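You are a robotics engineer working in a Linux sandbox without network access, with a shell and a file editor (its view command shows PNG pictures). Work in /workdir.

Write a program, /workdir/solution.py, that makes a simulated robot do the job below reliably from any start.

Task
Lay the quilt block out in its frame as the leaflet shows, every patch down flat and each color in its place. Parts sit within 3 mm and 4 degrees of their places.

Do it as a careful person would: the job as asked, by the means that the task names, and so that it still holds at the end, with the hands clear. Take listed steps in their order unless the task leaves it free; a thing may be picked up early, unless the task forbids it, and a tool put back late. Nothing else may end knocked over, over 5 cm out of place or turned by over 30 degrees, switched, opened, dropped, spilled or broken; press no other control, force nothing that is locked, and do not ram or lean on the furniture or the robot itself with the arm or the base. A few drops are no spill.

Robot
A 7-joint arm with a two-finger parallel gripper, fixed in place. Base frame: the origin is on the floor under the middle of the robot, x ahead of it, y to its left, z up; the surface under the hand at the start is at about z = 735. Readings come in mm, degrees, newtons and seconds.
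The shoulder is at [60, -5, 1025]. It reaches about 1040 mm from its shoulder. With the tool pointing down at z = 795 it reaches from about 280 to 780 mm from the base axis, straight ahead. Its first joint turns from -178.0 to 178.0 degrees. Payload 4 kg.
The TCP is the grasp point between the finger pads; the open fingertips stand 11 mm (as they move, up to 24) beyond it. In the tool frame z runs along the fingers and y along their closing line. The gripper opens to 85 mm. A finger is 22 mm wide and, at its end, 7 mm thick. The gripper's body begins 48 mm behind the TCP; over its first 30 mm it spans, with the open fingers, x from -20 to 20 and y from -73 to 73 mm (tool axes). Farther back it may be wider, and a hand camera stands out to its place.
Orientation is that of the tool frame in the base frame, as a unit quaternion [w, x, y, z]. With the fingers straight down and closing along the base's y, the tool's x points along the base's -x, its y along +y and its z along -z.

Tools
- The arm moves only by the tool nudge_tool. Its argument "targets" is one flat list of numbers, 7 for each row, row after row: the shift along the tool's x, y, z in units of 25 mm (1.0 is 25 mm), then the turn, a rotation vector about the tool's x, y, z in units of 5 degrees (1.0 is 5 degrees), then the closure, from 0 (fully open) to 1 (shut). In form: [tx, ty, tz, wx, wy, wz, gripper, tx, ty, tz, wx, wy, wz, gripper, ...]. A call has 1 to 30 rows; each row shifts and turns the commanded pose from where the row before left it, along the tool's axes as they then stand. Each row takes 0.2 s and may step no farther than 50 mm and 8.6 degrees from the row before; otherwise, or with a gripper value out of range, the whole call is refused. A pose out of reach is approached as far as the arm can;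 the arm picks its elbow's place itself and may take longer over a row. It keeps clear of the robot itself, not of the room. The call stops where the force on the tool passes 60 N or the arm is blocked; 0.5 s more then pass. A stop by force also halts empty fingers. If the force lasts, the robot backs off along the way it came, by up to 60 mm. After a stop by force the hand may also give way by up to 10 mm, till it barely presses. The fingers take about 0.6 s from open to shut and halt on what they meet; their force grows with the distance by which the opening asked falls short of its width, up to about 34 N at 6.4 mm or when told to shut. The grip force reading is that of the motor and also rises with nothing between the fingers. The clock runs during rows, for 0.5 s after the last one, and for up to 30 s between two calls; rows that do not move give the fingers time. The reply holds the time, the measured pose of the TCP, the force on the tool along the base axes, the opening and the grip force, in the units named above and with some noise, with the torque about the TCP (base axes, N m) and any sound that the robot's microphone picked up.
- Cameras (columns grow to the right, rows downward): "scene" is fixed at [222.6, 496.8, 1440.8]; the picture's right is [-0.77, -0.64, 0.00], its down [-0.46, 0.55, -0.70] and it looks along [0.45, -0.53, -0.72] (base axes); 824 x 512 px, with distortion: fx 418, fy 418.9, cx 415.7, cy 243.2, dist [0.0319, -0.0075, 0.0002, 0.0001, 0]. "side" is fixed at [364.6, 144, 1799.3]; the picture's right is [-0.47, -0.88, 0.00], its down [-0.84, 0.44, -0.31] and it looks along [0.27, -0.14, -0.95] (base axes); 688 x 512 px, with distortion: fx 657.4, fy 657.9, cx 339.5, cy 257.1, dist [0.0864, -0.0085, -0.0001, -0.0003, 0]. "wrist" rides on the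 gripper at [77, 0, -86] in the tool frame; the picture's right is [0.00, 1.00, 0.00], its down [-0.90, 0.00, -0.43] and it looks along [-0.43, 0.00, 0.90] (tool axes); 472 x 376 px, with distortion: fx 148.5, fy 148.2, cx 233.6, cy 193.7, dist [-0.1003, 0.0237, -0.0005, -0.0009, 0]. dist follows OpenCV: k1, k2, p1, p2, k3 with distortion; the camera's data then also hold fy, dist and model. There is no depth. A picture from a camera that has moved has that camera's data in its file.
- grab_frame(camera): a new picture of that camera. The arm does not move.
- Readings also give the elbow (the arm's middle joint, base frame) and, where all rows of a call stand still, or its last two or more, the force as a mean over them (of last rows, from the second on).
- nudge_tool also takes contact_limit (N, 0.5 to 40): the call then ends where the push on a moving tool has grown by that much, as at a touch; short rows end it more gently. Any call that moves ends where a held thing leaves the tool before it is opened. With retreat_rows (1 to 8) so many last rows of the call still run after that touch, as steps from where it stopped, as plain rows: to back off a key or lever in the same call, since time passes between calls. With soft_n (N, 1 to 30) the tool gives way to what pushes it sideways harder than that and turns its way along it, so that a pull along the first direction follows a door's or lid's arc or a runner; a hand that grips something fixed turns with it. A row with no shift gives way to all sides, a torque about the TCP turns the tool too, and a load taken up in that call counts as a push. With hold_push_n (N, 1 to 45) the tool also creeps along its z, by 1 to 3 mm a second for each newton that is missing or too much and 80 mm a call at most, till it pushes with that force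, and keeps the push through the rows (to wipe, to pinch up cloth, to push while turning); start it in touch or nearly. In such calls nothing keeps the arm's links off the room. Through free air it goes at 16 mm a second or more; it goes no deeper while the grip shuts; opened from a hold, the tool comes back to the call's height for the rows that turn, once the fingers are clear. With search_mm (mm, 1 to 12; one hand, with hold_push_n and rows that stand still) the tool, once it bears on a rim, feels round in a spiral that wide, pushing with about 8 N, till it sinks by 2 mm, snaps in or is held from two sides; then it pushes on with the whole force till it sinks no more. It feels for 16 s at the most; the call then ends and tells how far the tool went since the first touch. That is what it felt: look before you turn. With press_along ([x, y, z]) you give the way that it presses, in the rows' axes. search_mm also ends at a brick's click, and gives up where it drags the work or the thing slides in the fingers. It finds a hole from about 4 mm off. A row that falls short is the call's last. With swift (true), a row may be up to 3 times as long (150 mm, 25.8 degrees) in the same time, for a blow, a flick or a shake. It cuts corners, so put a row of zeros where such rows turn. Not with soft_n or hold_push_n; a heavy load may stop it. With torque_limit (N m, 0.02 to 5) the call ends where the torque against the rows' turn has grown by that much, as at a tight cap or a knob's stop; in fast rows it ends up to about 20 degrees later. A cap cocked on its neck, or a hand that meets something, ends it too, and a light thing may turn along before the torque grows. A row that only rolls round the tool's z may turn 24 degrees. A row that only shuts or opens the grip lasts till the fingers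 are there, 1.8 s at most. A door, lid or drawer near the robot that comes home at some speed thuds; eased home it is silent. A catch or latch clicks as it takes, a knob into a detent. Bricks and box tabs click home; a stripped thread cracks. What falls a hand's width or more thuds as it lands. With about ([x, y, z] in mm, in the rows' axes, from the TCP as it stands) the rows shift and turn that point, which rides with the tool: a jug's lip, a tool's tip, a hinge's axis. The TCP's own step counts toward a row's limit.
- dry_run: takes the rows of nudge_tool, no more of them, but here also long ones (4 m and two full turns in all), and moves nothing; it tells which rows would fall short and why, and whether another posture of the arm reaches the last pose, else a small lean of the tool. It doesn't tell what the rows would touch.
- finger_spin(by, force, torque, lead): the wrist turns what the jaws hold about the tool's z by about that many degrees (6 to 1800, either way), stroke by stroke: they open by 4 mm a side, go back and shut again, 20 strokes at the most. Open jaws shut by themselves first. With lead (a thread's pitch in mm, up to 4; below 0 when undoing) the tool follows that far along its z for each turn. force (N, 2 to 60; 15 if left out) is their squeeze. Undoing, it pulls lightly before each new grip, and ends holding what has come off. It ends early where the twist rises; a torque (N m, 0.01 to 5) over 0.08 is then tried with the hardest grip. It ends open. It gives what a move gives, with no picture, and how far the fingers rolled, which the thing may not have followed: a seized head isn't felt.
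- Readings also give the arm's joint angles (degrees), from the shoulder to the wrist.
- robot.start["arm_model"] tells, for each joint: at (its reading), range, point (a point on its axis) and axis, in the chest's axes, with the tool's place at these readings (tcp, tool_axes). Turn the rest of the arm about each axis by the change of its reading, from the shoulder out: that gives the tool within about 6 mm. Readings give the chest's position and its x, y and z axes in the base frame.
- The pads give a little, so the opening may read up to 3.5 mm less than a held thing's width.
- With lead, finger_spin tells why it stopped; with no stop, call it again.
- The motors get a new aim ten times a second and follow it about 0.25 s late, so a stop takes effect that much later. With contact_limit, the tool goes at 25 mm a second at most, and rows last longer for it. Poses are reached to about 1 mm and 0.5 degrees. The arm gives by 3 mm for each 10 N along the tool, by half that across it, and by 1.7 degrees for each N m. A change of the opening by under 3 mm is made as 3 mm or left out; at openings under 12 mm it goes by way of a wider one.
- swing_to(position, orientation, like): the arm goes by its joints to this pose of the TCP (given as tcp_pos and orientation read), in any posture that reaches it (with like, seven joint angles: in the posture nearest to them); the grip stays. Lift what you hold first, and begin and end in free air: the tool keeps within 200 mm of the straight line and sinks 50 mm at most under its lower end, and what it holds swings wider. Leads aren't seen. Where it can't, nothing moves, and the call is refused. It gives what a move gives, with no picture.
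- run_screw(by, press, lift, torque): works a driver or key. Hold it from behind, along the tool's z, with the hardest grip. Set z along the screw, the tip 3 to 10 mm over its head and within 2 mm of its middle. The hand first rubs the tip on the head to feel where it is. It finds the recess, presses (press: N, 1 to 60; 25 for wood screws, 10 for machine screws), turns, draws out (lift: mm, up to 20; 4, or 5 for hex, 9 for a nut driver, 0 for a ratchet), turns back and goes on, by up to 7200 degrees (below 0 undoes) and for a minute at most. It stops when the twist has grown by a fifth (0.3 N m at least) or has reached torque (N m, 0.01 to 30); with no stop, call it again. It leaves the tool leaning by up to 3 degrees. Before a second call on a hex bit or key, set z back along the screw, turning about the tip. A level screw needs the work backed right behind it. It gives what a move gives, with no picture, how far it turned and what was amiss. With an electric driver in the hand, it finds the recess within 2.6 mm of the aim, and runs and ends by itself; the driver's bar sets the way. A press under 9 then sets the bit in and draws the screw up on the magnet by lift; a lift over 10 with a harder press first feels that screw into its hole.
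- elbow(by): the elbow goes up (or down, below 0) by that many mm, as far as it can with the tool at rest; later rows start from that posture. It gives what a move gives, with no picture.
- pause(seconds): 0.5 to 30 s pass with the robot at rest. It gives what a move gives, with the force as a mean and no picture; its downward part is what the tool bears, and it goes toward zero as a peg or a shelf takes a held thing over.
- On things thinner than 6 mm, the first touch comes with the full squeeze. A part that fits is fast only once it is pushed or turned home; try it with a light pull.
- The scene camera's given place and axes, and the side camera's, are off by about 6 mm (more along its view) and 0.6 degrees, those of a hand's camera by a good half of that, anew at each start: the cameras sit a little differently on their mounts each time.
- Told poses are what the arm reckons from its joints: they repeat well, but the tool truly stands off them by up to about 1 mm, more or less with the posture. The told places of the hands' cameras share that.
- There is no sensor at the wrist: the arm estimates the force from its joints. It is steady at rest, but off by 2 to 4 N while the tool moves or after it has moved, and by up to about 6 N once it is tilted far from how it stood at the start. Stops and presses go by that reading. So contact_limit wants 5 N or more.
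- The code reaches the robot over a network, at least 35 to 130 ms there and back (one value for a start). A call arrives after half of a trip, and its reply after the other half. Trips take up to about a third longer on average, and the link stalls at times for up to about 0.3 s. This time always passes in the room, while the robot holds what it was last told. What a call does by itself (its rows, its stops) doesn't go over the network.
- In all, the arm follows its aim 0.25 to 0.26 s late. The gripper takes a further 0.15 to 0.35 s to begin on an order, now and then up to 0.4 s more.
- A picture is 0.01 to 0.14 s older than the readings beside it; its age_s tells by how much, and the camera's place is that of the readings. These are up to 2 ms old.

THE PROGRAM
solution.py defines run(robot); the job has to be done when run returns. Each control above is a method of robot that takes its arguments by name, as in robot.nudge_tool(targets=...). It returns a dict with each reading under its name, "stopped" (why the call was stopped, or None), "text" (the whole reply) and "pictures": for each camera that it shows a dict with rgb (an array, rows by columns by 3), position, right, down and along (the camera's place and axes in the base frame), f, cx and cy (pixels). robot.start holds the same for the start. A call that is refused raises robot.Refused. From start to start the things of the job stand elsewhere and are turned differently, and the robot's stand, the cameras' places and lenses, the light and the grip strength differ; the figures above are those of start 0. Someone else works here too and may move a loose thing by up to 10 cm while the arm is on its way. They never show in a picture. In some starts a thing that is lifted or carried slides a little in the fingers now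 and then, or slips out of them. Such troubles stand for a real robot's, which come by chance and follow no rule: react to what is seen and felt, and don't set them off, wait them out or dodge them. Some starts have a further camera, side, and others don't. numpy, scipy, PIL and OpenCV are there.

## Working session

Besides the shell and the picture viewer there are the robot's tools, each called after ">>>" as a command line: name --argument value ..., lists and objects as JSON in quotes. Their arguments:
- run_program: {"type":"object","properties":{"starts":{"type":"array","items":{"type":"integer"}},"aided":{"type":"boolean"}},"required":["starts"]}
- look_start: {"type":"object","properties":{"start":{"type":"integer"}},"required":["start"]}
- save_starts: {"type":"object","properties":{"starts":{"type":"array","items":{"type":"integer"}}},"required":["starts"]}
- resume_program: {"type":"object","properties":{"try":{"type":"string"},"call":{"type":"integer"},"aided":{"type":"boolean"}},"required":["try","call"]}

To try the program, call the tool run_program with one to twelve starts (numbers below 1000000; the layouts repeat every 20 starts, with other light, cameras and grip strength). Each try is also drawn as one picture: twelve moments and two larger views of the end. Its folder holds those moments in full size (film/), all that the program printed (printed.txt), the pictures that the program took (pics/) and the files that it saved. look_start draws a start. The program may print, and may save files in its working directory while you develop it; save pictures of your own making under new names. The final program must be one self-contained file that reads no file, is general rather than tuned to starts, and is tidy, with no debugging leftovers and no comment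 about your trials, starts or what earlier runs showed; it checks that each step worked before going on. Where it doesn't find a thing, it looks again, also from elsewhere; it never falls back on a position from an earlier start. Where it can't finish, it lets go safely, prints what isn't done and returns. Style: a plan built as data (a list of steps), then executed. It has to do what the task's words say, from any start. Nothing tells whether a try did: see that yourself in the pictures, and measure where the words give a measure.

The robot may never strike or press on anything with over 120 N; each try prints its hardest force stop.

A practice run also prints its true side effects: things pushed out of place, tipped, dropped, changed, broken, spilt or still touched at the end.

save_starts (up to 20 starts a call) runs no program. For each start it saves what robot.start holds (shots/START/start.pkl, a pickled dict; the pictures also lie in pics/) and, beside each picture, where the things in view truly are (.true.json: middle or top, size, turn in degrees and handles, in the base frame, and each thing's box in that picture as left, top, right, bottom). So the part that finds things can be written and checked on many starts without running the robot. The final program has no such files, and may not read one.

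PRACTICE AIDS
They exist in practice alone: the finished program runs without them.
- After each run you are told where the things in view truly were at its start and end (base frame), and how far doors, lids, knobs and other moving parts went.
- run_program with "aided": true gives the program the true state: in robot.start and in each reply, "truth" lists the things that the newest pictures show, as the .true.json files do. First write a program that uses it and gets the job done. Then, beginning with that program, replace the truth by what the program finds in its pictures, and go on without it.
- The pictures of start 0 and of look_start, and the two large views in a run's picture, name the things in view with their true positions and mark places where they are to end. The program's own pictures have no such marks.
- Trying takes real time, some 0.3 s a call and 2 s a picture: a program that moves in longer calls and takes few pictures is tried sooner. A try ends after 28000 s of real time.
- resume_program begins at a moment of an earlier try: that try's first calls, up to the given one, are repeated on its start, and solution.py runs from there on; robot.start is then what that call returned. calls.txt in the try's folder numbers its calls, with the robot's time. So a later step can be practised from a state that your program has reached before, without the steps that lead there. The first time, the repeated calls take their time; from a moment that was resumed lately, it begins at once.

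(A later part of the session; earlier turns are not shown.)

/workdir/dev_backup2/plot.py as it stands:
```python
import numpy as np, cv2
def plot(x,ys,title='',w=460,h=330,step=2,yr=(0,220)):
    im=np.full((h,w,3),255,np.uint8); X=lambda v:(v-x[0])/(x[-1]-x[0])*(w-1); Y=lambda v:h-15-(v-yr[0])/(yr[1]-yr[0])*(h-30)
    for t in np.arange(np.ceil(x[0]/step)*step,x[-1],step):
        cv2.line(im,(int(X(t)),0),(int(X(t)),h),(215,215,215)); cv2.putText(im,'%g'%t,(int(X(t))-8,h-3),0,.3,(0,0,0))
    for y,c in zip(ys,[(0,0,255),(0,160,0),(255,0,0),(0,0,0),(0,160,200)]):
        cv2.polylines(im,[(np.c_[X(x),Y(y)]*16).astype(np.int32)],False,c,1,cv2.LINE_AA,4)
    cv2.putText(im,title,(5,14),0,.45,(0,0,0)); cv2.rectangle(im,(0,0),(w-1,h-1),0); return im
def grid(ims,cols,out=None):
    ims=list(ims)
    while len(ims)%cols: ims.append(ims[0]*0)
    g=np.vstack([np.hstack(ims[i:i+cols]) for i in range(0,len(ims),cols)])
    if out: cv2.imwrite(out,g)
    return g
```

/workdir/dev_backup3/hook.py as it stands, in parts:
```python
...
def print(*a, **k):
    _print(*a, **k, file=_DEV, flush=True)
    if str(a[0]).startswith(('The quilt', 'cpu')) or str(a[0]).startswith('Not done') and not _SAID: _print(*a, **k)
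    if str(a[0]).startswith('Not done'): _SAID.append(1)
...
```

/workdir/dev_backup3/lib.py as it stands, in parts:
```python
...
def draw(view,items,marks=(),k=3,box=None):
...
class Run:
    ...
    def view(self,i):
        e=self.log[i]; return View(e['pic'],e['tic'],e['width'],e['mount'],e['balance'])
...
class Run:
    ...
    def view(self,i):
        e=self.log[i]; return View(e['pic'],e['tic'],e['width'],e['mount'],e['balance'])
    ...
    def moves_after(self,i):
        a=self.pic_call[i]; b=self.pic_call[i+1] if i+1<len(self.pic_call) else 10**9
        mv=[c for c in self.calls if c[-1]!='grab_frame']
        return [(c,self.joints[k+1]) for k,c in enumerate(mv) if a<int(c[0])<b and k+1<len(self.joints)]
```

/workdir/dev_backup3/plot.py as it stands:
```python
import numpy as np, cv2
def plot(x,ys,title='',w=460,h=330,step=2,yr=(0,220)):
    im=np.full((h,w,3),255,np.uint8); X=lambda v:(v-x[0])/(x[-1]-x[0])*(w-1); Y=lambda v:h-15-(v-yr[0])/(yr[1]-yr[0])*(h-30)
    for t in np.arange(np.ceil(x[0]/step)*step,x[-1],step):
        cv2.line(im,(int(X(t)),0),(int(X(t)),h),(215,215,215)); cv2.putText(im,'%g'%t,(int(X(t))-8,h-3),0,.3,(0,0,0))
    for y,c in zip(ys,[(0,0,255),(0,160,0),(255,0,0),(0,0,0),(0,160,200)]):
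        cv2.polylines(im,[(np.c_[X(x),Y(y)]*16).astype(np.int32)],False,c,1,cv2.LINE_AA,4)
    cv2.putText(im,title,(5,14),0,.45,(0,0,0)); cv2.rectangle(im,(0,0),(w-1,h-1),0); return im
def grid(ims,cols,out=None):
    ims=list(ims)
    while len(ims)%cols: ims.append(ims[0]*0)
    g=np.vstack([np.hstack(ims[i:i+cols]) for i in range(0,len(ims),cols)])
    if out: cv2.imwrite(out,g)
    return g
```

>>> run_program --starts '[21,29,23,8,20,41]' --aided true

```text
start 21: the program ran to its end; ended at 1695 s after 929 calls; force stops 0; side effects: none; picture: runs/012_start21/film.png
truly, at the start (base frame, mm): block frame middle [630.0, 0.0, 754.0], turned -90.0 degrees; large square patch middle [742.0, -360.0, 755.0], turned -86.0 degrees; triangle patch middle [656.0, 316.0, 755.0], turned 2.0 degrees; cream curve patch middle [596.0, 215.0, 755.0], turned -92.0 degrees; navy arch patch middle [745.0, 215.0, 755.0], turned -88.0 degrees; corner square patch middle [750.0, 335.0, 755.0], turned -85.0 degrees; triangle patch middle [535.0, -339.0, 755.0], turned -2.0 degrees; cream curve patch middle [531.0, 215.0, 755.0], turned -87.0 degrees; navy arch patch middle [670.0, 216.0, 755.0], turned -93.0 degrees; corner square patch middle [640.0, -325.0, 755.0], turned -94.0 degrees; triangle patch middle [536.0, 340.0, 755.0], turned -93.0 degrees; cream curve patch middle [596.0, -215.0, 755.0], turned -88.0 degrees; navy arch patch middle [745.0, -214.0, 755.0], turned -92.0 degrees; corner square patch middle [680.0, 395.0, 755.0], turned -96.0 degrees; triangle patch middle [534.0, -390.0, 755.0], turned -178.0 degrees; cream curve patch middle [531.0, -215.0, 755.0], turned -93.0 degrees
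truly, at the end (base frame, mm): block frame middle [630.0, 0.0, 754.0], turned -90.0 degrees; large square patch middle [742.0, -360.0, 755.0], turned -86.0 degrees; triangle patch middle [656.0, 316.0, 755.0], turned 2.0 degrees; cream curve patch middle [629.0, 231.0, 755.0], turned -27.0 degrees; navy arch patch middle [549.0, 0.0, 769.0], turned 90.0 degrees; corner square patch middle [550.0, 80.0, 769.0], turned -90.0 degrees; triangle patch middle [535.0, -339.0, 755.0], turned -2.0 degrees; cream curve patch middle [629.0, 70.0, 769.0], turned 0.0 degrees; navy arch patch middle [630.0, -81.0, 769.0], turned -180.0 degrees; corner square patch middle [710.0, 80.0, 769.0], turned -89.0 degrees; triangle patch middle [536.0, 340.0, 755.0], turned -93.0 degrees; cream curve patch middle [611.0, -148.0, 753.0], turned -42.0 degrees; navy arch patch middle [712.0, 0.0, 769.0], turned -90.0 degrees; corner square patch middle [710.0, -80.0, 769.0], turned -180.0 degrees; triangle patch middle [534.0, -390.0, 755.0], turned -178.0 degrees; cream curve patch middle [699.0, -1.0, 769.0], turned -90.0 degrees
Not done: lay the near cream curve
cpu 328.946079264 wall 1538.8444771766663

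start 29: the program ran to its end; ended at 1406 s after 769 calls; force stops 0; side effects: none; picture: runs/012_start29/film.png
truly, at the start (base frame, mm): block frame middle [630.0, 0.0, 754.0], turned -90.0 degrees; large square patch middle [742.0, -360.0, 755.0], turned -86.0 degrees; triangle patch middle [656.0, 316.0, 755.0], turned 2.0 degrees; cream curve patch middle [596.0, 215.0, 755.0], turned -92.0 degrees; navy arch patch middle [745.0, 215.0, 755.0], turned -88.0 degrees; corner square patch middle [750.0, 335.0, 755.0], turned -85.0 degrees; triangle patch middle [535.0, -339.0, 755.0], turned -2.0 degrees; cream curve patch middle [531.0, 215.0, 755.0], turned -87.0 degrees; navy arch patch middle [670.0, 216.0, 755.0], turned -93.0 degrees; corner square patch middle [640.0, -325.0, 755.0], turned -94.0 degrees; triangle patch middle [536.0, 340.0, 755.0], turned -93.0 degrees; cream curve patch middle [596.0, -215.0, 755.0], turned -88.0 degrees; navy arch patch middle [745.0, -214.0, 755.0], turned -92.0 degrees; corner square patch middle [680.0, 395.0, 755.0], turned -96.0 degrees; triangle patch middle [534.0, -390.0, 755.0], turned -178.0 degrees; cream curve patch middle [531.0, -215.0, 755.0], turned -93.0 degrees
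truly, at the end (base frame, mm): block frame middle [631.0, 1.0, 754.0], turned -90.0 degrees; large square patch middle [742.0, -360.0, 755.0], turned -86.0 degrees; triangle patch middle [656.0, 316.0, 755.0], turned 2.0 degrees; cream curve patch middle [596.0, 215.0, 755.0], turned -92.0 degrees; navy arch patch middle [713.0, 1.0, 769.0], turned -90.0 degrees; corner square patch middle [551.0, 80.0, 769.0], turned -90.0 degrees; triangle patch middle [535.0, -339.0, 755.0], turned -2.0 degrees; cream curve patch middle [701.0, 1.0, 769.0], turned -90.0 degrees; navy arch patch middle [632.0, -81.0, 769.0], turned -180.0 degrees; corner square patch middle [551.0, -80.0, 769.0], turned -90.0 degrees; triangle patch middle [536.0, 340.0, 755.0], turned -93.0 degrees; cream curve patch middle [626.0, -56.0, 767.0], turned -42.0 degrees; navy arch patch middle [550.0, 0.0, 769.0], turned 90.0 degrees; corner square patch middle [711.0, -78.0, 769.0], turned -180.0 degrees; triangle patch middle [534.0, -390.0, 755.0], turned -178.0 degrees; cream curve patch middle [677.0, -197.0, 755.0], turned -109.0 degrees
Not done: lay the left cream curve
cpu 260.161708999 wall 1215.4616849422455

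start 23: the program ran to its end; ended at 1294 s after 735 calls; force stops 0; side effects: none; picture: runs/012_start23/film.png
truly, at the start (base frame, mm): block frame middle [630.0, 0.0, 754.0], turned -90.0 degrees; large square patch middle [742.0, -360.0, 755.0], turned -86.0 degrees; triangle patch middle [656.0, 316.0, 755.0], turned 2.0 degrees; cream curve patch middle [596.0, 215.0, 755.0], turned -92.0 degrees; navy arch patch middle [745.0, 215.0, 755.0], turned -88.0 degrees; corner square patch middle [750.0, 335.0, 755.0], turned -85.0 degrees; triangle patch middle [535.0, -339.0, 755.0], turned -2.0 degrees; cream curve patch middle [531.0, 215.0, 755.0], turned -87.0 degrees; navy arch patch middle [670.0, 216.0, 755.0], turned -93.0 degrees; corner square patch middle [640.0, -325.0, 755.0], turned -94.0 degrees; triangle patch middle [536.0, 340.0, 755.0], turned -93.0 degrees; cream curve patch middle [596.0, -215.0, 755.0], turned -88.0 degrees; navy arch patch middle [745.0, -214.0, 755.0], turned -92.0 degrees; corner square patch middle [680.0, 395.0, 755.0], turned -96.0 degrees; triangle patch middle [534.0, -390.0, 755.0], turned -178.0 degrees; cream curve patch middle [531.0, -215.0, 755.0], turned -93.0 degrees
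truly, at the end (base frame, mm): block frame middle [630.0, 1.0, 754.0], turned -90.0 degrees; large square patch middle [742.0, -360.0, 755.0], turned -86.0 degrees; triangle patch middle [656.0, 316.0, 755.0], turned 2.0 degrees; cream curve patch middle [629.0, -69.0, 769.0], turned 180.0 degrees; navy arch patch middle [630.0, 82.0, 769.0], turned 0.0 degrees; corner square patch middle [551.0, 81.0, 769.0], turned -91.0 degrees; triangle patch middle [535.0, -339.0, 755.0], turned -2.0 degrees; cream curve patch middle [699.0, 1.0, 769.0], turned -90.0 degrees; navy arch patch middle [629.0, -81.0, 769.0], turned 180.0 degrees; corner square patch middle [550.0, -79.0, 769.0], turned -90.0 degrees; triangle patch middle [536.0, 340.0, 755.0], turned -93.0 degrees; cream curve patch middle [630.0, 70.0, 769.0], turned 0.0 degrees; navy arch patch middle [712.0, 1.0, 769.0], turned -90.0 degrees; corner square patch middle [710.0, -79.0, 769.0], turned 180.0 degrees; triangle patch middle [534.0, -390.0, 755.0], turned -178.0 degrees; cream curve patch middle [561.0, 1.0, 769.0], turned 90.0 degrees
The quilt block is laid out.
cpu 204.034533479 wall 1106.6461222171783

start 8: the program ran to its end; ended at 1057 s after 594 calls; force stops 0; side effects: none; picture: runs/012_start8/film.png
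truly, at the start (base frame, mm): block frame middle [630.0, 0.0, 754.0], turned -90.0 degrees; large square patch middle [742.0, -360.0, 755.0], turned -86.0 degrees; triangle patch middle [656.0, 315.0, 755.0], turned 2.0 degrees; cream curve patch middle [596.0, 215.0, 755.0], turned -92.0 degrees; navy arch patch middle [745.0, 215.0, 755.0], turned -88.0 degrees; corner square patch middle [750.0, 335.0, 755.0], turned -85.0 degrees; triangle patch middle [535.0, -339.0, 755.0], turned -2.0 degrees; cream curve patch middle [531.0, 215.0, 755.0], turned -87.0 degrees; navy arch patch middle [670.0, 216.0, 755.0], turned -93.0 degrees; corner square patch middle [640.0, -325.0, 755.0], turned -94.0 degrees; triangle patch middle [536.0, 340.0, 755.0], turned -93.0 degrees; cream curve patch middle [596.0, -215.0, 755.0], turned -88.0 degrees; navy arch patch middle [745.0, -215.0, 755.0], turned -92.0 degrees; corner square patch middle [680.0, 395.0, 755.0], turned -96.0 degrees; triangle patch middle [534.0, -390.0, 755.0], turned -178.0 degrees; cream curve patch middle [531.0, -215.0, 755.0], turned -93.0 degrees
truly, at the end (base frame, mm): block frame middle [631.0, 0.0, 754.0], turned -90.0 degrees; large square patch middle [742.0, -360.0, 755.0], turned -86.0 degrees; triangle patch middle [656.0, 315.0, 755.0], turned 2.0 degrees; cream curve patch middle [630.0, -69.0, 769.0], turned 180.0 degrees; navy arch patch middle [630.0, -81.0, 769.0], turned 180.0 degrees; corner square patch middle [551.0, 81.0, 769.0], turned -90.0 degrees; triangle patch middle [535.0, -339.0, 755.0], turned -2.0 degrees; cream curve patch middle [631.0, 70.0, 769.0], turned 0.0 degrees; navy arch patch middle [549.0, 1.0, 769.0], turned 90.0 degrees; corner square patch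 middle [550.0, -79.0, 769.0], turned -90.0 degrees; triangle patch middle [536.0, 340.0, 755.0], turned -93.0 degrees; cream curve patch middle [561.0, 0.0, 769.0], turned 90.0 degrees; navy arch patch middle [712.0, 0.0, 769.0], turned -90.0 degrees; corner square patch middle [710.0, -80.0, 769.0], turned 180.0 degrees; triangle patch middle [534.0, -390.0, 755.0], turned -178.0 degrees; cream curve patch middle [700.0, 0.0, 769.0], turned -90.0 degrees
The quilt block is laid out.
cpu 144.930422411 wall 887.5758576393127

start 20: the program ran to its end; ended at 1401 s after 799 calls; force stops 0; side effects: none; picture: runs/012_start20/film.png
truly, at the start (base frame, mm): block frame middle [630.0, 0.0, 754.0], turned -90.0 degrees; large square patch middle [742.0, -360.0, 755.0], turned -86.0 degrees; triangle patch middle [656.0, 316.0, 755.0], turned 2.0 degrees; cream curve patch middle [596.0, 215.0, 755.0], turned -92.0 degrees; navy arch patch middle [745.0, 215.0, 755.0], turned -88.0 degrees; corner square patch middle [750.0, 335.0, 755.0], turned -85.0 degrees; triangle patch middle [535.0, -339.0, 755.0], turned -2.0 degrees; cream curve patch middle [531.0, 215.0, 755.0], turned -87.0 degrees; navy arch patch middle [670.0, 216.0, 755.0], turned -93.0 degrees; corner square patch middle [640.0, -325.0, 755.0], turned -94.0 degrees; triangle patch middle [536.0, 340.0, 755.0], turned -93.0 degrees; cream curve patch middle [596.0, -215.0, 755.0], turned -88.0 degrees; navy arch patch middle [745.0, -214.0, 755.0], turned -92.0 degrees; corner square patch middle [680.0, 395.0, 755.0], turned -96.0 degrees; triangle patch middle [534.0, -390.0, 755.0], turned -178.0 degrees; cream curve patch middle [531.0, -215.0, 755.0], turned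 -93.0 degrees
truly, at the end (base frame, mm): block frame middle [631.0, 0.0, 754.0], turned -90.0 degrees; large square patch middle [742.0, -360.0, 755.0], turned -86.0 degrees; triangle patch middle [656.0, 316.0, 755.0], turned 2.0 degrees; cream curve patch middle [631.0, -70.0, 769.0], turned -180.0 degrees; navy arch patch middle [713.0, 0.0, 769.0], turned -90.0 degrees; corner square patch middle [551.0, 80.0, 769.0], turned -90.0 degrees; triangle patch middle [535.0, -339.0, 755.0], turned -2.0 degrees; cream curve patch middle [701.0, 0.0, 769.0], turned -89.0 degrees; navy arch patch middle [631.0, -82.0, 769.0], turned -180.0 degrees; corner square patch middle [710.0, 80.0, 769.0], turned -90.0 degrees; triangle patch middle [536.0, 340.0, 755.0], turned -93.0 degrees; cream curve patch middle [561.0, 0.0, 769.0], turned 90.0 degrees; navy arch patch middle [631.0, 82.0, 769.0], turned 0.0 degrees; corner square patch middle [711.0, -80.0, 769.0], turned -90.0 degrees; triangle patch middle [534.0, -390.0, 755.0], turned -178.0 degrees; cream curve patch middle [631.0, 70.0, 769.0], turned 0.0 degrees
The quilt block is laid out.
cpu 222.033877462 wall 1195.6477091312408

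start 41: the program ran to its end; ended at 1018 s after 535 calls; force stops 0; side effects: none; picture: runs/012_start41/film.png
truly, at the start (base frame, mm): block frame middle [630.0, 0.0, 754.0], turned -90.0 degrees; large square patch middle [742.0, -360.0, 755.0], turned -86.0 degrees; triangle patch middle [656.0, 316.0, 755.0], turned 2.0 degrees; cream curve patch middle [596.0, 215.0, 755.0], turned -92.0 degrees; navy arch patch middle [745.0, 215.0, 755.0], turned -88.0 degrees; corner square patch middle [750.0, 335.0, 755.0], turned -85.0 degrees; triangle patch middle [535.0, -339.0, 755.0], turned -2.0 degrees; cream curve patch middle [531.0, 215.0, 755.0], turned -87.0 degrees; navy arch patch middle [670.0, 216.0, 755.0], turned -93.0 degrees; corner square patch middle [640.0, -325.0, 755.0], turned -94.0 degrees; triangle patch middle [536.0, 340.0, 755.0], turned -93.0 degrees; cream curve patch middle [596.0, -215.0, 755.0], turned -88.0 degrees; navy arch patch middle [745.0, -214.0, 755.0], turned -92.0 degrees; corner square patch middle [680.0, 395.0, 755.0], turned -96.0 degrees; triangle patch middle [534.0, -390.0, 755.0], turned -178.0 degrees; cream curve patch middle [531.0, -215.0, 755.0], turned -93.0 degrees
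truly, at the end (base frame, mm): block frame middle [630.0, -1.0, 754.0], turned -90.0 degrees; large square patch middle [742.0, -360.0, 755.0], turned -86.0 degrees; triangle patch middle [656.0, 316.0, 755.0], turned 2.0 degrees; cream curve patch middle [596.0, 215.0, 755.0], turned -92.0 degrees; navy arch patch middle [630.0, 79.0, 769.0], turned 0.0 degrees; corner square patch middle [551.0, 79.0, 769.0], turned -90.0 degrees; triangle patch middle [536.0, -339.0, 755.0], turned -2.0 degrees; cream curve patch middle [709.0, 18.0, 769.0], turned -78.0 degrees; navy arch patch middle [630.0, -80.0, 769.0], turned 178.0 degrees; corner square patch middle [550.0, -81.0, 769.0], turned -90.0 degrees; triangle patch middle [536.0, 340.0, 755.0], turned -93.0 degrees; cream curve patch middle [596.0, -215.0, 755.0], turned -88.0 degrees; navy arch patch middle [712.0, -1.0, 769.0], turned -90.0 degrees; corner square patch middle [710.0, -82.0, 769.0], turned -90.0 degrees; triangle patch middle [534.0, -390.0, 755.0], turned -178.0 degrees; cream curve patch middle [695.0, 199.0, 755.0], turned -95.0 degrees
Not done: lay the far cream curve
cpu 198.59679663300003 wall 948.6048638820648
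```

```bash
cd /workdir/dev; python3 story.py 012 | cut -c1-1500
```

```text
== 012_start20
#32 DROP far navy arch
#42 DROP left navy arch
#52 DROP near navy arch | #62 study err 114,77,-10 true t0 found t10 q0.8 ref t4 0.95 | !did not lie flat
#72 DROP right navy arch | odd[646,52,774]t4 | #82 study err 1,0,-5 true t4 found t6 q0.63 ref t4 0.93 | !did not lie flat
#92 DROP far cream curve | odd[696,1,772]t7 | #102 study err 0,0,-0 true t7 found t8 q0.92 ref t7 0.95 | !did not lie flat
#107 DROP far cream curve | odd[707,160,754]t116 | #116 study err -1,1,2 true t116 found t126 q1.05 RIGHT[0,np.float64(55.0),0] | !fingers met something on their way down | !arm fell short of a pose
#125 DROP left cream curve
#129 DROP left cream curve | odd[616,-37,769]t90 | #139 study err -0,1,-1 true t90 found t88 q1.03 RIGHT[0,np.float64(55.0),0] | !did not lie flat | !arm fell short of a pose | #154 study err -0,0,2 true t116 found t126 q1.06 RIGHT[0,np.float64(55.0),0] | !did not lie flat
#163 DROP near cream curve | odd[597,-94,774]t104 | #175 study err -1,-0,3 true t104 found t114 q0.96 RIGHT[0,np.float64(55.0),0] | !did not lie flat
#179 DROP near cream curve | odd[568,-20,774]t5 | #189 study err -1,-0,1 true t5 found t4 q0.92 ref t6 0.82 | !did not lie flat
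#208 DROP right cream curve | odd[633,-58,767]t110 | #217 study err -1,1,2 true t110 found t112 q1.02 RIGHT[0,np.float64(55.0),0] | !did not lie flat
#221 DROP right cream curve
== 012_start21
| #15 study err 0,1,-1 true t0 found t4 q0.81 ref t1 1.0 | !did not lie flat
#41 DROP far navy arch | odd[727,132,772]t17 | #50 study err -2,-1,-1 true t17 found t14 q0.77 ref t18 0.89 | !did not lie flat
#59 DROP left navy arch
#69 DROP near navy arch | odd[574,-124,775]t0 | #79 study err 0,-1,-6 true t0 found t3 q0.71 ref t0 0.92 | !did not lie flat
#88 DROP right navy arch | odd[634,-55,773]t3 | #98 study err 1,1,-3 true t3 found t6 q0.8 ref t3 0.9 | !did not lie flat
#108 DROP far cream curve | odd[593,101,775]t90 | #117 study err 1,1,2 true t90 found t100 q0.83 RIGHT[0,np.float64(0.0),90] | !did not lie flat | odd[688,206,755]t90 | #126 study err 1,0,1 true t90 found t104 q1.09 RIGHT[0,np.float64(55.0),0] | !did not lie flat
#130 DROP far cream curve
#140 DROP left cream curve | odd[615,-147,754]t117 | #149 study err 1,1,3 true t117 found t126 q1.05 RIGHT[0,np.float64(55.0),0] | !fingers met something on their way down | #158 study err 0,0,2 true t116 found t127 q1.04 RIGHT[0,np.float64(55.0),0] | !fingers met something on their way down | #167 study err 0,1,3 true t116 found t129 q1.03 RIGHT[0,np.float64(55.0),0] | !fingers met something on their way down
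#171 DROP left cream curve | odd[633,177,755]t115 | #180 study err 1,0,3 true t116 found t128 q1.03 RIGHT[0,np.float64(55.0),0] | !fingers met something on their way down | #189 study err 1,-0,2 true t116 found t128 q1.03 RIGHT[0,np.float64(55.0),0] | !fingers met something on their way down | #197 study err 1,0,1 true t116 found t128 q1.03 RIGHT[0,np.float64(55.0),0] | !fingers met something on their way down | odd[613,-148,753]t115 | #207 study err 0,-0,1 true t115 found t127 q1.04 RIGHT[0,np.float64(55.0),0] | !fingers met something on their way down | #225 study err 0,-0,1 true t115 found t125 q1.06 RIGHT[0,np.float64(55.0),0] | !fingers met something on their way down | #233 study err 1,-0,1 true t114 found t127 q1.03 RIGHT[0,np.float64(55.0),0] | !fingers met something on their way down | #242 study err 1,0,2 true t114 found t126 q1.04 RIGHT[0,np.float64(55.0),0] | !fingers met something on their way down | #250 study err -0,1,2 true t114 found t126 q1.05 RIGHT[0,np.float64(55.0),0] | !fingers met something on their way down | #258 study err 0,1,1 true t114 found t126 q1.05 RIGHT[0,np.float64(55.0),0] | !fingers met something on their way down | #266 study err 1,0,2 true t113 found t125 q1.05 RIGHT[0,np.float64(55.0),0] | !fingers met something on their way down | #274 study err 1,1,2 true t113 found t127 q1.04 RIGHT[0,np.float64(55.0),0] | !fingers met something on their way down | #282 study err 2,-0,2 true t113 found t124 q1.06 RIGHT[0,np.float64(55.0),0] | !fingers 
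NOT DONE Not done: lay the near cream curve
== 012_start23
#31 DROP far navy arch | odd[725,99,775]t0 | #41 study err -2,-1,-4 true t0 found t3 q0.69 ref t0 0.91 | !did not lie flat
#50 DROP left navy arch | #60 study err 77,-61,-7 true t0 found t4 q0.8 ref t3 0.89 | !did not lie flat
#69 DROP near navy arch | #79 study err 105,92,-10 true t0 found t8 q0.8 ref t6 0.93 | !did not lie flat
#88 DROP right navy arch
#98 DROP far cream curve | odd[695,25,768]t101 | #107 study err 0,-0,2 true t101 found t108 q1.07 RIGHT[0,np.float64(55.0),0] | !did not lie flat
#111 DROP far cream curve | odd[693,144,769]t15 | #120 study err 1,-1,-0 true t15 found t13 q0.97 ref t16 0.97 | !did not lie flat
#129 DROP left cream curve | odd[561,-163,753]t110 | #141 study err -1,-1,-0 true t110 found t130 q0.93 RIGHT[32,0,0] | !did not lie flat
#145 DROP left cream curve
#160 DROP near cream curve
#165 DROP near cream curve
#175 DROP right cream curve | odd[628,24,769]t90 | #184 study err 0,1,-2 true t90 found t108 q0.98 RIGHT[0,np.float64(55.0),0] | !did not lie flat
#188 DROP right cream curve | odd[621,22,768]t104 | #198 study err 1,1,2 true t104 found t122 q1.0 RIGHT[0,np.float64(55.0),0] | !did not lie flat
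== 012_start29
#36 DROP far navy arch | odd[724,-64,775]t0 | #46 study err -2,-1,-6 true t0 found t2 q0.71 ref t0 0.94 | !did not lie flat | !DROPPED
#64 DROP left navy arch
#74 DROP near navy arch | odd[575,-99,775]t0 | #84 study err -0,-1,-4 true t0 found t4 q0.8 ref t1 0.92 | !did not lie flat
#93 DROP right navy arch | odd[645,56,774]t4 | #103 study err -0,0,-4 true t4 found t6 q0.61 ref t4 0.89 | !did not lie flat
#113 DROP far cream curve | odd[659,59,767]t113 | #122 study err -2,-2,-1 true t113 found t115 q1.08 RIGHT[0,np.float64(55.0),0] | !did not lie flat
#126 DROP far cream curve | odd[712,148,757]t144 | #136 study err -3,-1,1 true t144 found t154 q0.97 RIGHT[32,0,0] | !DROPPED | odd[704,149,756]t175 | #145 study err -1,-0,-3 true t175 found t167 q0.94 RIGHT[32,0,0] | !did not lie flat | odd[687,200,753]t110 | #154 study err -0,-1,1 true t110 found t123 q1.05 RIGHT[0,np.float64(55.0),0] | !did not lie flat
#163 DROP left cream curve | !arm fell short of a pose | odd[596,-59,768]t122 | #172 study err -1,0,0 true t122 found t125 q1.0 RIGHT[0,np.float64(55.0),0] | !fingers met something on their way down | odd[596,-57,768]t119 | #181 study err -2,-0,2 true t119 found t123 q1.0 RIGHT[0,np.float64(55.0),0] | !fingers met something on their way down | odd[598,-54,767]t116 | #190 study err -1,-1,1 true t116 found t121 q1.02 RIGHT[0,np.float64(55.0),0] | !fingers met something on their way down | #199 study err -2,-0,1 true t115 found t119 q1.04 RIGHT[0,np.float64(55.0),0] | !fingers met something on their way down | odd[599,-52,767]t113 | #208 study err -2,-1,2 true t113 found t120 q1.0 RIGHT[0,np.float64(55.0),0] | !fingers met something on their way down | #217 study err -1,-0,1 true t113 found t119 q1.01 RIGHT[0,np.float64(55.0),0] | !fingers met something on their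 way down | #226 study err -2,-1,1 true t113 found t118 q1.02 RIGHT[0,np.float64(55.0),0] | !did not lie flat
#230 DROP left cream curve
NOT DONE Not done: lay the left cream curve
== 012_start41
| !does not go down
#36 DROP far navy arch | odd[710,3,773]t4 | #46 study err -3,1,-3 true t4 found t2 q0.8 ref t3 0.81 | !did not lie flat | !does not go down
#60 DROP left navy arch | #70 study err 54,110,-10 true t0 found t5 q0.7 ref t1 0.82 | !did not lie flat
#79 DROP near navy arch | #88 study err 61,102,-15 true t0 found t12 q0.78 ref t12 0.83 | !did not lie flat
#97 DROP right navy arch
#108 DROP far cream curve | odd[708,16,769]t90
#118 DROP far cream curve | odd[679,-28,772]t7 | #133 study err -0,-1,-0 true t7 found t8 q0.93 ref t8 0.9 | !did not lie flat | !arm fell short of a pose | !arm fell short of a pose | !arm fell short of a pose | !arm fell short of a pose | !arm fell short of a pose | !arm fell short of a pose | !arm fell short of a pose
NOT DONE Not done: lay the far cream curve
== 012_start8
#31 DROP far navy arch
#40 DROP left navy arch
#50 DROP near navy arch
#59 DROP right navy arch
#69 DROP far cream curve
#74 DROP far cream curve
#84 DROP left cream curve
#89 DROP left cream curve | odd[624,25,769]t90 | #99 study err 1,0,2 true t90 found t105 q1.05 RIGHT[0,np.float64(55.0),0] | !did not lie flat
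#108 DROP near cream curve | odd[634,143,770]t15 | !arm fell short of a pose | #126 study err -0,-1,-0 true t15 found t14 q0.95 ref t15 0.98 | !did not lie flat
#130 DROP near cream curve | odd[572,7,772]t8 | #140 study err 0,0,0 true t8 found t7 q0.93 ref t5 0.86 | !did not lie flat
#149 DROP right cream curve
#153 DROP right cream curve | odd[614,165,753]t110 | #163 study err 1,-0,2 true t110 found t124 q1.05 RIGHT[0,np.float64(55.0),0] | !did not lie flat
```

```bash
cd /workdir/dev; grep -n -B14 -A12 "fell short" ../runs/012_start41/dev.txt | sed -n 1,60p | cut -c1-220; cat > t29.py <<'EOF'
from lib import *
import sys
R=Run(sys.argv[1])
for i in map(int,sys.argv[2:]):
    print('after pic',i,R.log[i]['who'])
    for c,j in R.moves_after(i)[:12]: print('   ',c[0],c[-1][:5],j.round(0)[:7],j[7:].round(1))
EOF
sed -n 1,40p ../runs/012_start41/dev.txt | cut -c1-220
```

```text
429-  loose curve cream [593.6 216.2 749. ] -1.9
430-  loose curve cream [689.  199.1 749. ] -5.9
431-  loose curve cream [ 596.2 -215.2  749. ] 2.4
432-  loose large square yellow [ 742.  -359.8  749. ] 49.3
433-  loose triangle pink [ 545.1 -329.5  749. ] -1.6
434-  loose triangle pink [ 525.5 -399.6  749. ] -177.8
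435-  loose triangle teal [544.5 330.2 749. ] -92.7
436-  loose triangle teal [665.2 325.8 749. ] 2.0
437-    [pic 142]  above 1 1.0
438-    [pic 143]  examine [689.97 198.21 749.97] 0.9 0.98 55
439-  grasp 0.1 lean 0 twist -23.0 at [689.94 198.18 749.59] from above [-0.09 -0.19  0.61  0.03  0.01  0.03]
440-  width 12.6 [ 0.45 -0.27  0.01 -0.03 -0.02  0.07]
441-    [pic 144] TRUE held [0.61 0.7  0.24] yaw 0.0 tilt 0    held still [ 0.18 -0.11  0.03] 1.0 11 moved [ 0.25 -0.28  0.18] 1.0 11
442-    frame [ 0.   -0.82 -0.16 -0.04  0.02  0.02] 1.0 16 16
443:Setback in 'lay the far cream curve': the arm fell short of a pose
444-far cream curve
445-    [pic 145] TRUE held [-0.12  0.61  2.44] yaw 3.4 tilt 0    held still [-0.14 -0.08 -0.  ] 0.45 5 moved [-1.31 -0.19 -0.93] 0.46 6
446-    frame [ 0.   -0.18 -0.08 -0.01  0.02  0.07] 1.0 16 16
447:Setback in 'lay the far cream curve': the arm fell short of a pose
448-far cream curve
449-    [pic 146] TRUE held [0.07 1.06 3.08] yaw 4.0 tilt 0    held still [-0.34 -0.07 -0.06] 0.45 5 moved [ 2.28 -0.    4.27] 0.89 8
450-    SLIP
451-    frame [-0.   -0.   -0.13 -0.    0.02 -0.02] 0.94 16 17
452:Setback in 'lay the far cream curve': the arm fell short of a pose
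453-far cream curve
454-    [pic 147] TRUE held [1.29 0.34 2.83] yaw 0.8 tilt 0    held still [-0.07  0.23  0.17] 0.7 7 moved [ 0.18 -0.02  1.27] 0.89 8
455-    frame [-0.    0.07  0.15  0.   -0.    0.04] 1.0 16 16
456:Setback in 'lay the far cream curve': the arm fell short of a pose
457-far cream curve
458-    [pic 148] TRUE held [1.81 0.44 2.91] yaw 1.9 tilt 0    held still [0.04 0.31 0.21] 0.7 7 moved [0.78 0.06 2.73] 1.0 8
459-    SLIP
460-    frame [ 0.   -0.24 -0.18 -0.01  0.02  0.01] 1.0 16 16
461:Setback in 'lay the far cream curve': the arm fell short of a pose
462-far cream curve
463-    [pic 149] TRUE held [2.6  0.56 2.19] yaw -0.2 tilt 0    held still [-0.36 -0.04  0.05] 0.88 7 moved [-0.69  0.04 -0.21] 0.88 7
464-    frame [-0.04  0.16  0.14  0.01  0.01 -0.02] 1.0 18 18
465:Setback in 'lay the far cream curve': the arm fell short of a pose
466-far cream curve
467-    [pic 150] TRUE held [1.93 0.07 2.84] yaw 0.6 tilt 0    held still [-0.4   0.06  0.13] 0.88 7 moved [-0.48  0.02  0.41] 0.88 7
468-    frame [-0.    0.13 -0.09  0.    0.01 -0.05] 1.0 17 17
469:Setback in 'lay the far cream curve': the arm fell short of a pose
470-Not done: lay the far cream curve
471-Not done: lay the left cream curve
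472-Not done: lay the near cream curve
473-Not done: lay the right cream curve
474-Not done: inspect the block after each curve is laid
475-cpu 198.59679663300003 wall 948.6048638820648
    [pic 0]    [pic 1]    [pic 2]    [pic 3]    [pic 4]    [pic 5]calibrated [ 2.27 -0.06 -0.06 -0.22  0.2   0.04  0.   -0.68 -0.61] [630.01  -0.3  755.41] [-0.04  0.01  0.35] 0.9912917271407837 [1. 1. 1.]
    [pic 6]    frame [-0.14 -0.09 -0.03 -0.02  0.   -0.  ] 1.0 139 139
floor 2.589440396364921 758.0 [ 2.26  1.06 -2.39]
    [pic 7]    [pic 8]  loose arch navy [ 754.6 -214.1  749.1] -1.6
  loose arch navy [755.  215.3 749.1] 2.4
  loose arch navy [ 679.5 -214.7  749. ] 3.3
  loose arch navy [680. 215. 749.] -2.5
  loose corner square pink [678.9 395.  749. ] -5.8
  loose corner square pink [749.4 335.3 749. ] 5.2
  loose corner square teal [ 640.5 -324.9  749. ] -3.5
  loose corner square teal [ 635.9 -395.   749. ] 3.6
  loose curve cream [ 594.6 -214.6  749. ] 2.3
  loose curve cream [530.3 216.7 749. ] 5.2
  loose curve cream [595. 214. 749.] -1.7
  loose curve cream [ 530.  -219.6  749. ] -5.2
  loose large square yellow [ 742.6 -359.2  749. ] 49.3
  loose triangle pink [ 545.2 -330.3  749. ] -1.7
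  loose triangle pink [ 525.5 -400.6  749. ] -177.7
  loose triangle teal [664.4 324.7 749. ] 2.3
  loose triangle teal [544.3 329.3 749. ] -92.4
far left teal corner square
    [pic 9]  above 1 1.0
    [pic 10]  examine [ 634.92 -394.8   749.41] 0.6 1.0 37
  grasp 0.2 lean 0 twist 22.0 at [ 634.91 -394.72  749.12] from above [-0.06 -0.17  0.11 -0.01  0.01 -0.09]
  width 11.8 [-0.42  0.11 -0.02  0.35 -0.16 -0.17]
    [pic 11] TRUE held [ 44.48 257.73 -50.89] yaw 4.7 tilt 0    held still [0.25 0.15 0.01] 1.0 4 moved [1.01 0.01 0.75] 1.0 4
    frame [ 0.64 -0.3   0.02  0.06  0.02 -0.05] 1.0 63 63
  touch entry [-3.   -2.75] 3.2 off [ 0.11  0.36  0.03  0.3  -0.18  0.05] 2.8
  slid [ 0.03  0.4   0.    0.   -0.    0.05] z 0.3
    [pic 12]    [pic 13]    frame [-0.26  0.43  0.08  0.04  0.01  0.05] 1.0 129 129
  check [-0.01 -0.42 -0.56] 0.97 free [-0.22 -0.31 -0.46] 1.0 rise -0.1 OFF [0.72 0.67] [0.98 0.5 ] crowd 0.19
near left pink corner square
    [pic 14]  above 1 1.0
    [pic 15]  examine [749.67 334.8  748.25] 0.6 1.0 36
  grasp 1.9 lean 12 twist 25.0 at [749.72 334.84 748.89] from above [ 0.08 -0.05 -0.15 -0.01  0.01  0.12]
  width 11.8 [ 0.02 -0.12  0.29 -0.02 -0.09 -0.09]
    [pic 16] TRUE held [ 0.12  0.61 -3.27] yaw -0.3 tilt 0    held still [-0.11 -0.01  0.03] 1.0 6 moved [-0.64 -0.    0.77] 1.0 6
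    frame [-0.21  1.34  0.36  0.05  0.11  0.1 ] 1.0 120 120
  touch entry [ 3.   -2.75] 3.2 off [ 0.46 -0.07  3.35 -0.12 -0.04 -0.17] 3.2
Setback in 'lay the near left pink corner square': the patch does not go down
```

```bash
cd /workdir/dev; sed -n 18,36p ../runs/012_start21/dev.txt | cut -c1-220; grep -n -A3 "righting" ../runs/012_start21/dev.txt | sed -n 8,30p | cut -c1-250
```

```text
  loose triangle pink [ 524.6 -400.4  749.4] -177.8
  loose triangle teal [664.5 324.9 749.4] 2.2
  loose triangle teal [544.5 329.8 749.4] -92.3
far left teal corner square
    [pic 9]  above 1 1.0
    [pic 10]  examine [ 640.11 -324.78  746.71] 0.7 0.61 23
    [pic 11]    [pic 12]    [pic 13]    [pic 14]    [pic 15]  TRUE study [ 0.5   1.23 -1.29] yaw 0.5 tilt 0
  study [ 601.07 -326.29  749.8 ] tilt 4 quality 0.81
  refined [ 601.83 -325.59  749.97] tilt 1 1.0
  width 12.5 [ 0.18 -0.24  0.13 -0.23  0.13  0.08]
Setback in 'lay the far left teal corner square': the patch did not lie flat and has to be taken anew
far left teal corner square
    [pic 16]    [pic 17]    [pic 18]      astray Kind(shape='corner square', colour='teal') 4 0.8240531 [631.13  -2.25 753.4 ] 84.0
      astray Kind(shape='corner square', colour='teal') 18.0 0.7383251 [631.13  -2.25 767.4 ] 84.0
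  loose arch navy [ 754.4 -214.6  749.4] -1.8
  loose arch navy [755.  215.2 749.4] 2.2
  loose arch navy [ 679.5 -214.9  749.4] 3.1
  loose arch navy [680.1 215.1 749.4] -2.8
  loose corner square pink [679.6 394.8 749.4] -5.7
385-Setback in 'lay the far cream curve': the patch did not lie flat and has to be taken anew
386-far cream curve
--
460:  righting [0, np.float64(55.0), 0] 28.0 twist 62.441974091771556 to tilt 59.999999999999986 [ 630.37 -200.19]
461-Setback in 'lay the left cream curve': the fingers met something on their way down
462-left cream curve
463-    [pic 150]    [pic 151]    [pic 152]      astray Kind(shape='curve', colour='cream') 4 0.43993887 [ 610.44 -153.92  753.4 ] -144.0
--
487:  righting [0, np.float64(55.0), 0] 28.0 twist 62.65324652833158 to tilt 59.99999999999997 [ 630.37 -200.19]
488-Setback in 'lay the left cream curve': the fingers met something on their way down
489-left cream curve
490-    [pic 159]    [pic 160]    [pic 161]      astray Kind(shape='curve', colour='cream') 4 0.43813872 [ 609.8  -153.82  753.4 ] -144.0
--
512:  righting [0, np.float64(55.0), 0] 28.0 twist 63.69010277865033 to tilt 59.99999999999997 [ 630.37 -200.19]
513-Setback in 'lay the left cream curve': the fingers met something on their way down
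514-left cream curve
515-    [pic 168]    [pic 169]  loose curve cream [686.3 199.5 749.4] -162.0
--
553:  righting [0, np.float64(55.0), 0] 28.0 twist 64.41769245475052 to tilt 60.00000000000001 [ 630.37 -200.19]
554-Setback in 'lay the left cream curve': the fingers met something on their way down
555-left cream curve
556-    [pic 181]    [pic 182]    [pic 183]      astray Kind(shape='curve', colour='cream') 4 0.4643592 [ 609.32 -154.24  753.4 ] -144.0
--
```

```bash
cd /workdir/dev; grep -n "DROP\|astray\|ODD\|Setback\|study" ../runs/012_start41/dev.txt | sed -n '/far cream/,$p' | cut -c1-200 | head -50; cat > t30.py <<'EOF'
from lib import *
import sys
R=Run(sys.argv[1]); ims=[]
for i in map(int,sys.argv[2:]):
    v=R.view(i); print(i,R.log[i]['who'],v.eye.round())
    ims.append(draw(v,[],k=2))
rows=[np.hstack(ims[k:k+2]+[np.zeros_like(ims[0])]*(2-len(ims[k:k+2]))) for k in range(0,len(ims),2)]
cv2.imwrite('/workdir/v/a.png',np.vstack(rows))
EOF
python3 t30.py 012_start41 109 111 110 144
```

```text
331:DROP far cream curve [69. -0.]
332:Setback in 'lay the far cream curve': test drop
335:ODD cream curve patch [708.0, 16.0, 769.0] yaw -80.0 tilt 90 [756.0, 783.0] pic 109
336:    [pic 110]    [pic 111]      astray Kind(shape='curve', colour='cream') 18.0 0.36736923 [843.14 155.6  767.  ] 168.0
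337:      astray Kind(shape='curve', colour='cream') 18.0 0.25347573 [848.14  90.6  767.  ] -162.00000000000003
338:      astray Kind(shape='curve', colour='cream') 18.0 0.25441054 [597.26 108.84 767.  ] -90.00000000000001
339:      astray Kind(shape='curve', colour='cream') 18.0 0.24035643 [719.76 -16.16 767.  ] -144.0
340:      astray Kind(shape='curve', colour='cream') 18.0 0.22197078 [519.76  43.84 767.  ] 0.0
341:    [pic 112]    [pic 113]    [pic 114]      astray Kind(shape='curve', colour='cream') 18.0 0.36736923 [843.14 155.6  767.  ] 168.0
342:      astray Kind(shape='curve', colour='cream') 18.0 0.25347573 [848.14  90.6  767.  ] -162.00000000000003
343:      astray Kind(shape='curve', colour='cream') 18.0 0.25441054 [597.26 108.84 767.  ] -90.00000000000001
344:      astray Kind(shape='curve', colour='cream') 18.0 0.24035643 [719.76 -16.16 767.  ] -144.0
345:      astray Kind(shape='curve', colour='cream') 18.0 0.22197078 [519.76  43.84 767.  ] 0.0
346:    [pic 115]    [pic 116]      astray Kind(shape='curve', colour='cream') 18.0 0.36736923 [843.14 155.6  767.  ] 168.0
347:      astray Kind(shape='curve', colour='cream') 18.0 0.25347573 [848.14  90.6  767.  ] -162.00000000000003
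348:      astray Kind(shape='curve', colour='cream') 18.0 0.25441054 [597.26 108.84 767.  ] -90.00000000000001
349:      astray Kind(shape='curve', colour='cream') 18.0 0.24035643 [719.76 -16.16 767.  ] -144.0
350:      astray Kind(shape='curve', colour='cream') 18.0 0.22197078 [519.76  43.84 767.  ] 0.0
351:      astray Kind(shape='curve', colour='cream') 4 0.2410253 [ 880.02 -187.79  753.  ] 119.99999999999999
352:      astray Kind(shape='curve', colour='cream') 18.0 0.33961207 [ 867.52 -187.79  767.  ] 119.99999999999999
365:DROP far cream curve [68. -0.]
366:Setback in 'lay the far cream curve': test drop
369:ODD cream curve patch [679.0, -28.0, 772.0] yaw -95.0 tilt 7 [756.0, 789.0] pic 119
370:    [pic 120]    [pic 121]      astray Kind(shape='curve', colour='cream') 18.0 0.36136216 [844.07 154.71 767.  ] 168.0
371:      astray Kind(shape='curve', colour='cream') 18.0 0.26075983 [849.07  92.21 767.  ] -162.00000000000003
372:      astray Kind(shape='curve', colour='cream') 4 0.24328749 [510.78  30.93 753.  ] 0.0
373:      astray Kind(shape='curve', colour='cream') 4 0.24082848 [678.28 -29.07 753.  ] -5.999999999999997
374:      astray Kind(shape='curve', colour='cream') 18.0 0.7742162 [675.78 -29.07 767.  ] -5.999999999999997
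375:      astray Kind(shape='curve', colour='cream') 18.0 0.27814934 [518.28  30.93 767.  ] 0.0
376:      astray Kind(shape='curve', colour='cream') 18.0 0.23811536 [720.78 -16.57 767.  ] -144.0
377:      astray Kind(shape='curve', colour='cream') 18.0 0.23341572 [515.78  70.93 767.  ] -174.00000000000003
378:    [pic 122]    [pic 123]    [pic 124]      astray Kind(shape='curve', colour='cream') 18.0 0.36136216 [844.07 154.71 767.  ] 168.0
379:      astray Kind(shape='curve', colour='cream') 18.0 0.26075983 [849.07  92.21 767.  ] -162.00000000000003
380:      astray Kind(shape='curve', colour='cream') 4 0.24328749 [510.78  30.93 753.  ] 0.0
381:      astray Kind(shape='curve', colour='cream') 4 0.24082848 [678.28 -29.07 753.  ] -5.999999999999997
382:      astray Kind(shape='curve', colour='cream') 18.0 0.7742162 [675.78 -29.07 767.  ] -5.999999999999997
383:      astray Kind(shape='curve', colour='cream') 18.0 0.27814934 [518.28  30.93 767.  ] 0.0
384:      astray Kind(shape='curve', colour='cream') 18.0 0.23811536 [720.78 -16.57 767.  ] -144.0
385:      astray Kind(shape='curve', colour='cream') 18.0 0.23341572 [515.78  70.93 767.  ] -174.00000000000003
386:    [pic 125]    [pic 126]      astray Kind(shape='curve', colour='cream') 18.0 0.36136216 [844.07 154.71 767.  ] 168.0
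387:      astray Kind(shape='curve', colour='cream') 18.0 0.26075983 [849.07  92.21 767.  ] -162.00000000000003
388:      astray Kind(shape='curve', colour='cream') 4 0.24328749 [510.78  30.93 753.  ] 0.0
389:      astray Kind(shape='curve', colour='cream') 4 0.24082848 [678.28 -29.07 753.  ] -5.999999999999997
390:      astray Kind(shape='curve', colour='cream') 18.0 0.7742162 [675.78 -29.07 767.  ] -5.999999999999997
391:      astray Kind(shape='curve', colour='cream') 18.0 0.27814934 [518.28  30.93 767.  ] 0.0
392:      astray Kind(shape='curve', colour='cream') 18.0 0.23811536 [720.78 -16.57 767.  ] -144.0
393:      astray Kind(shape='curve', colour='cream') 18.0 0.23341572 [515.78  70.93 767.  ] -174.00000000000003
394:      astray Kind(shape='curve', colour='cream') 4 0.24221425 [ 883.11 -186.28  753.  ] 119.99999999999999
395:      astray Kind(shape='curve', colour='cream') 18.0 0.3376209 [ 870.61 -186.28  767.  ] 126.0
406:    [pic 129]    [pic 130]    [pic 131]    [pic 132]    [pic 133]  TRUE study [-0.05 -0.55 -0.13] yaw 0.5 tilt 7
109 ['look_down', 'survey', 'choose', 'lay'] [ 646.  286. 1007.]
111 ['look_down', 'survey', 'choose', 'lay'] [ 645.   -4. 1007.]
110 ['look_down', 'survey', 'choose', 'lay'] [ 645. -293. 1007.]
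144 ['lower', '_lower2', 'lay', 'execute'] [771.  -4. 915.]
```

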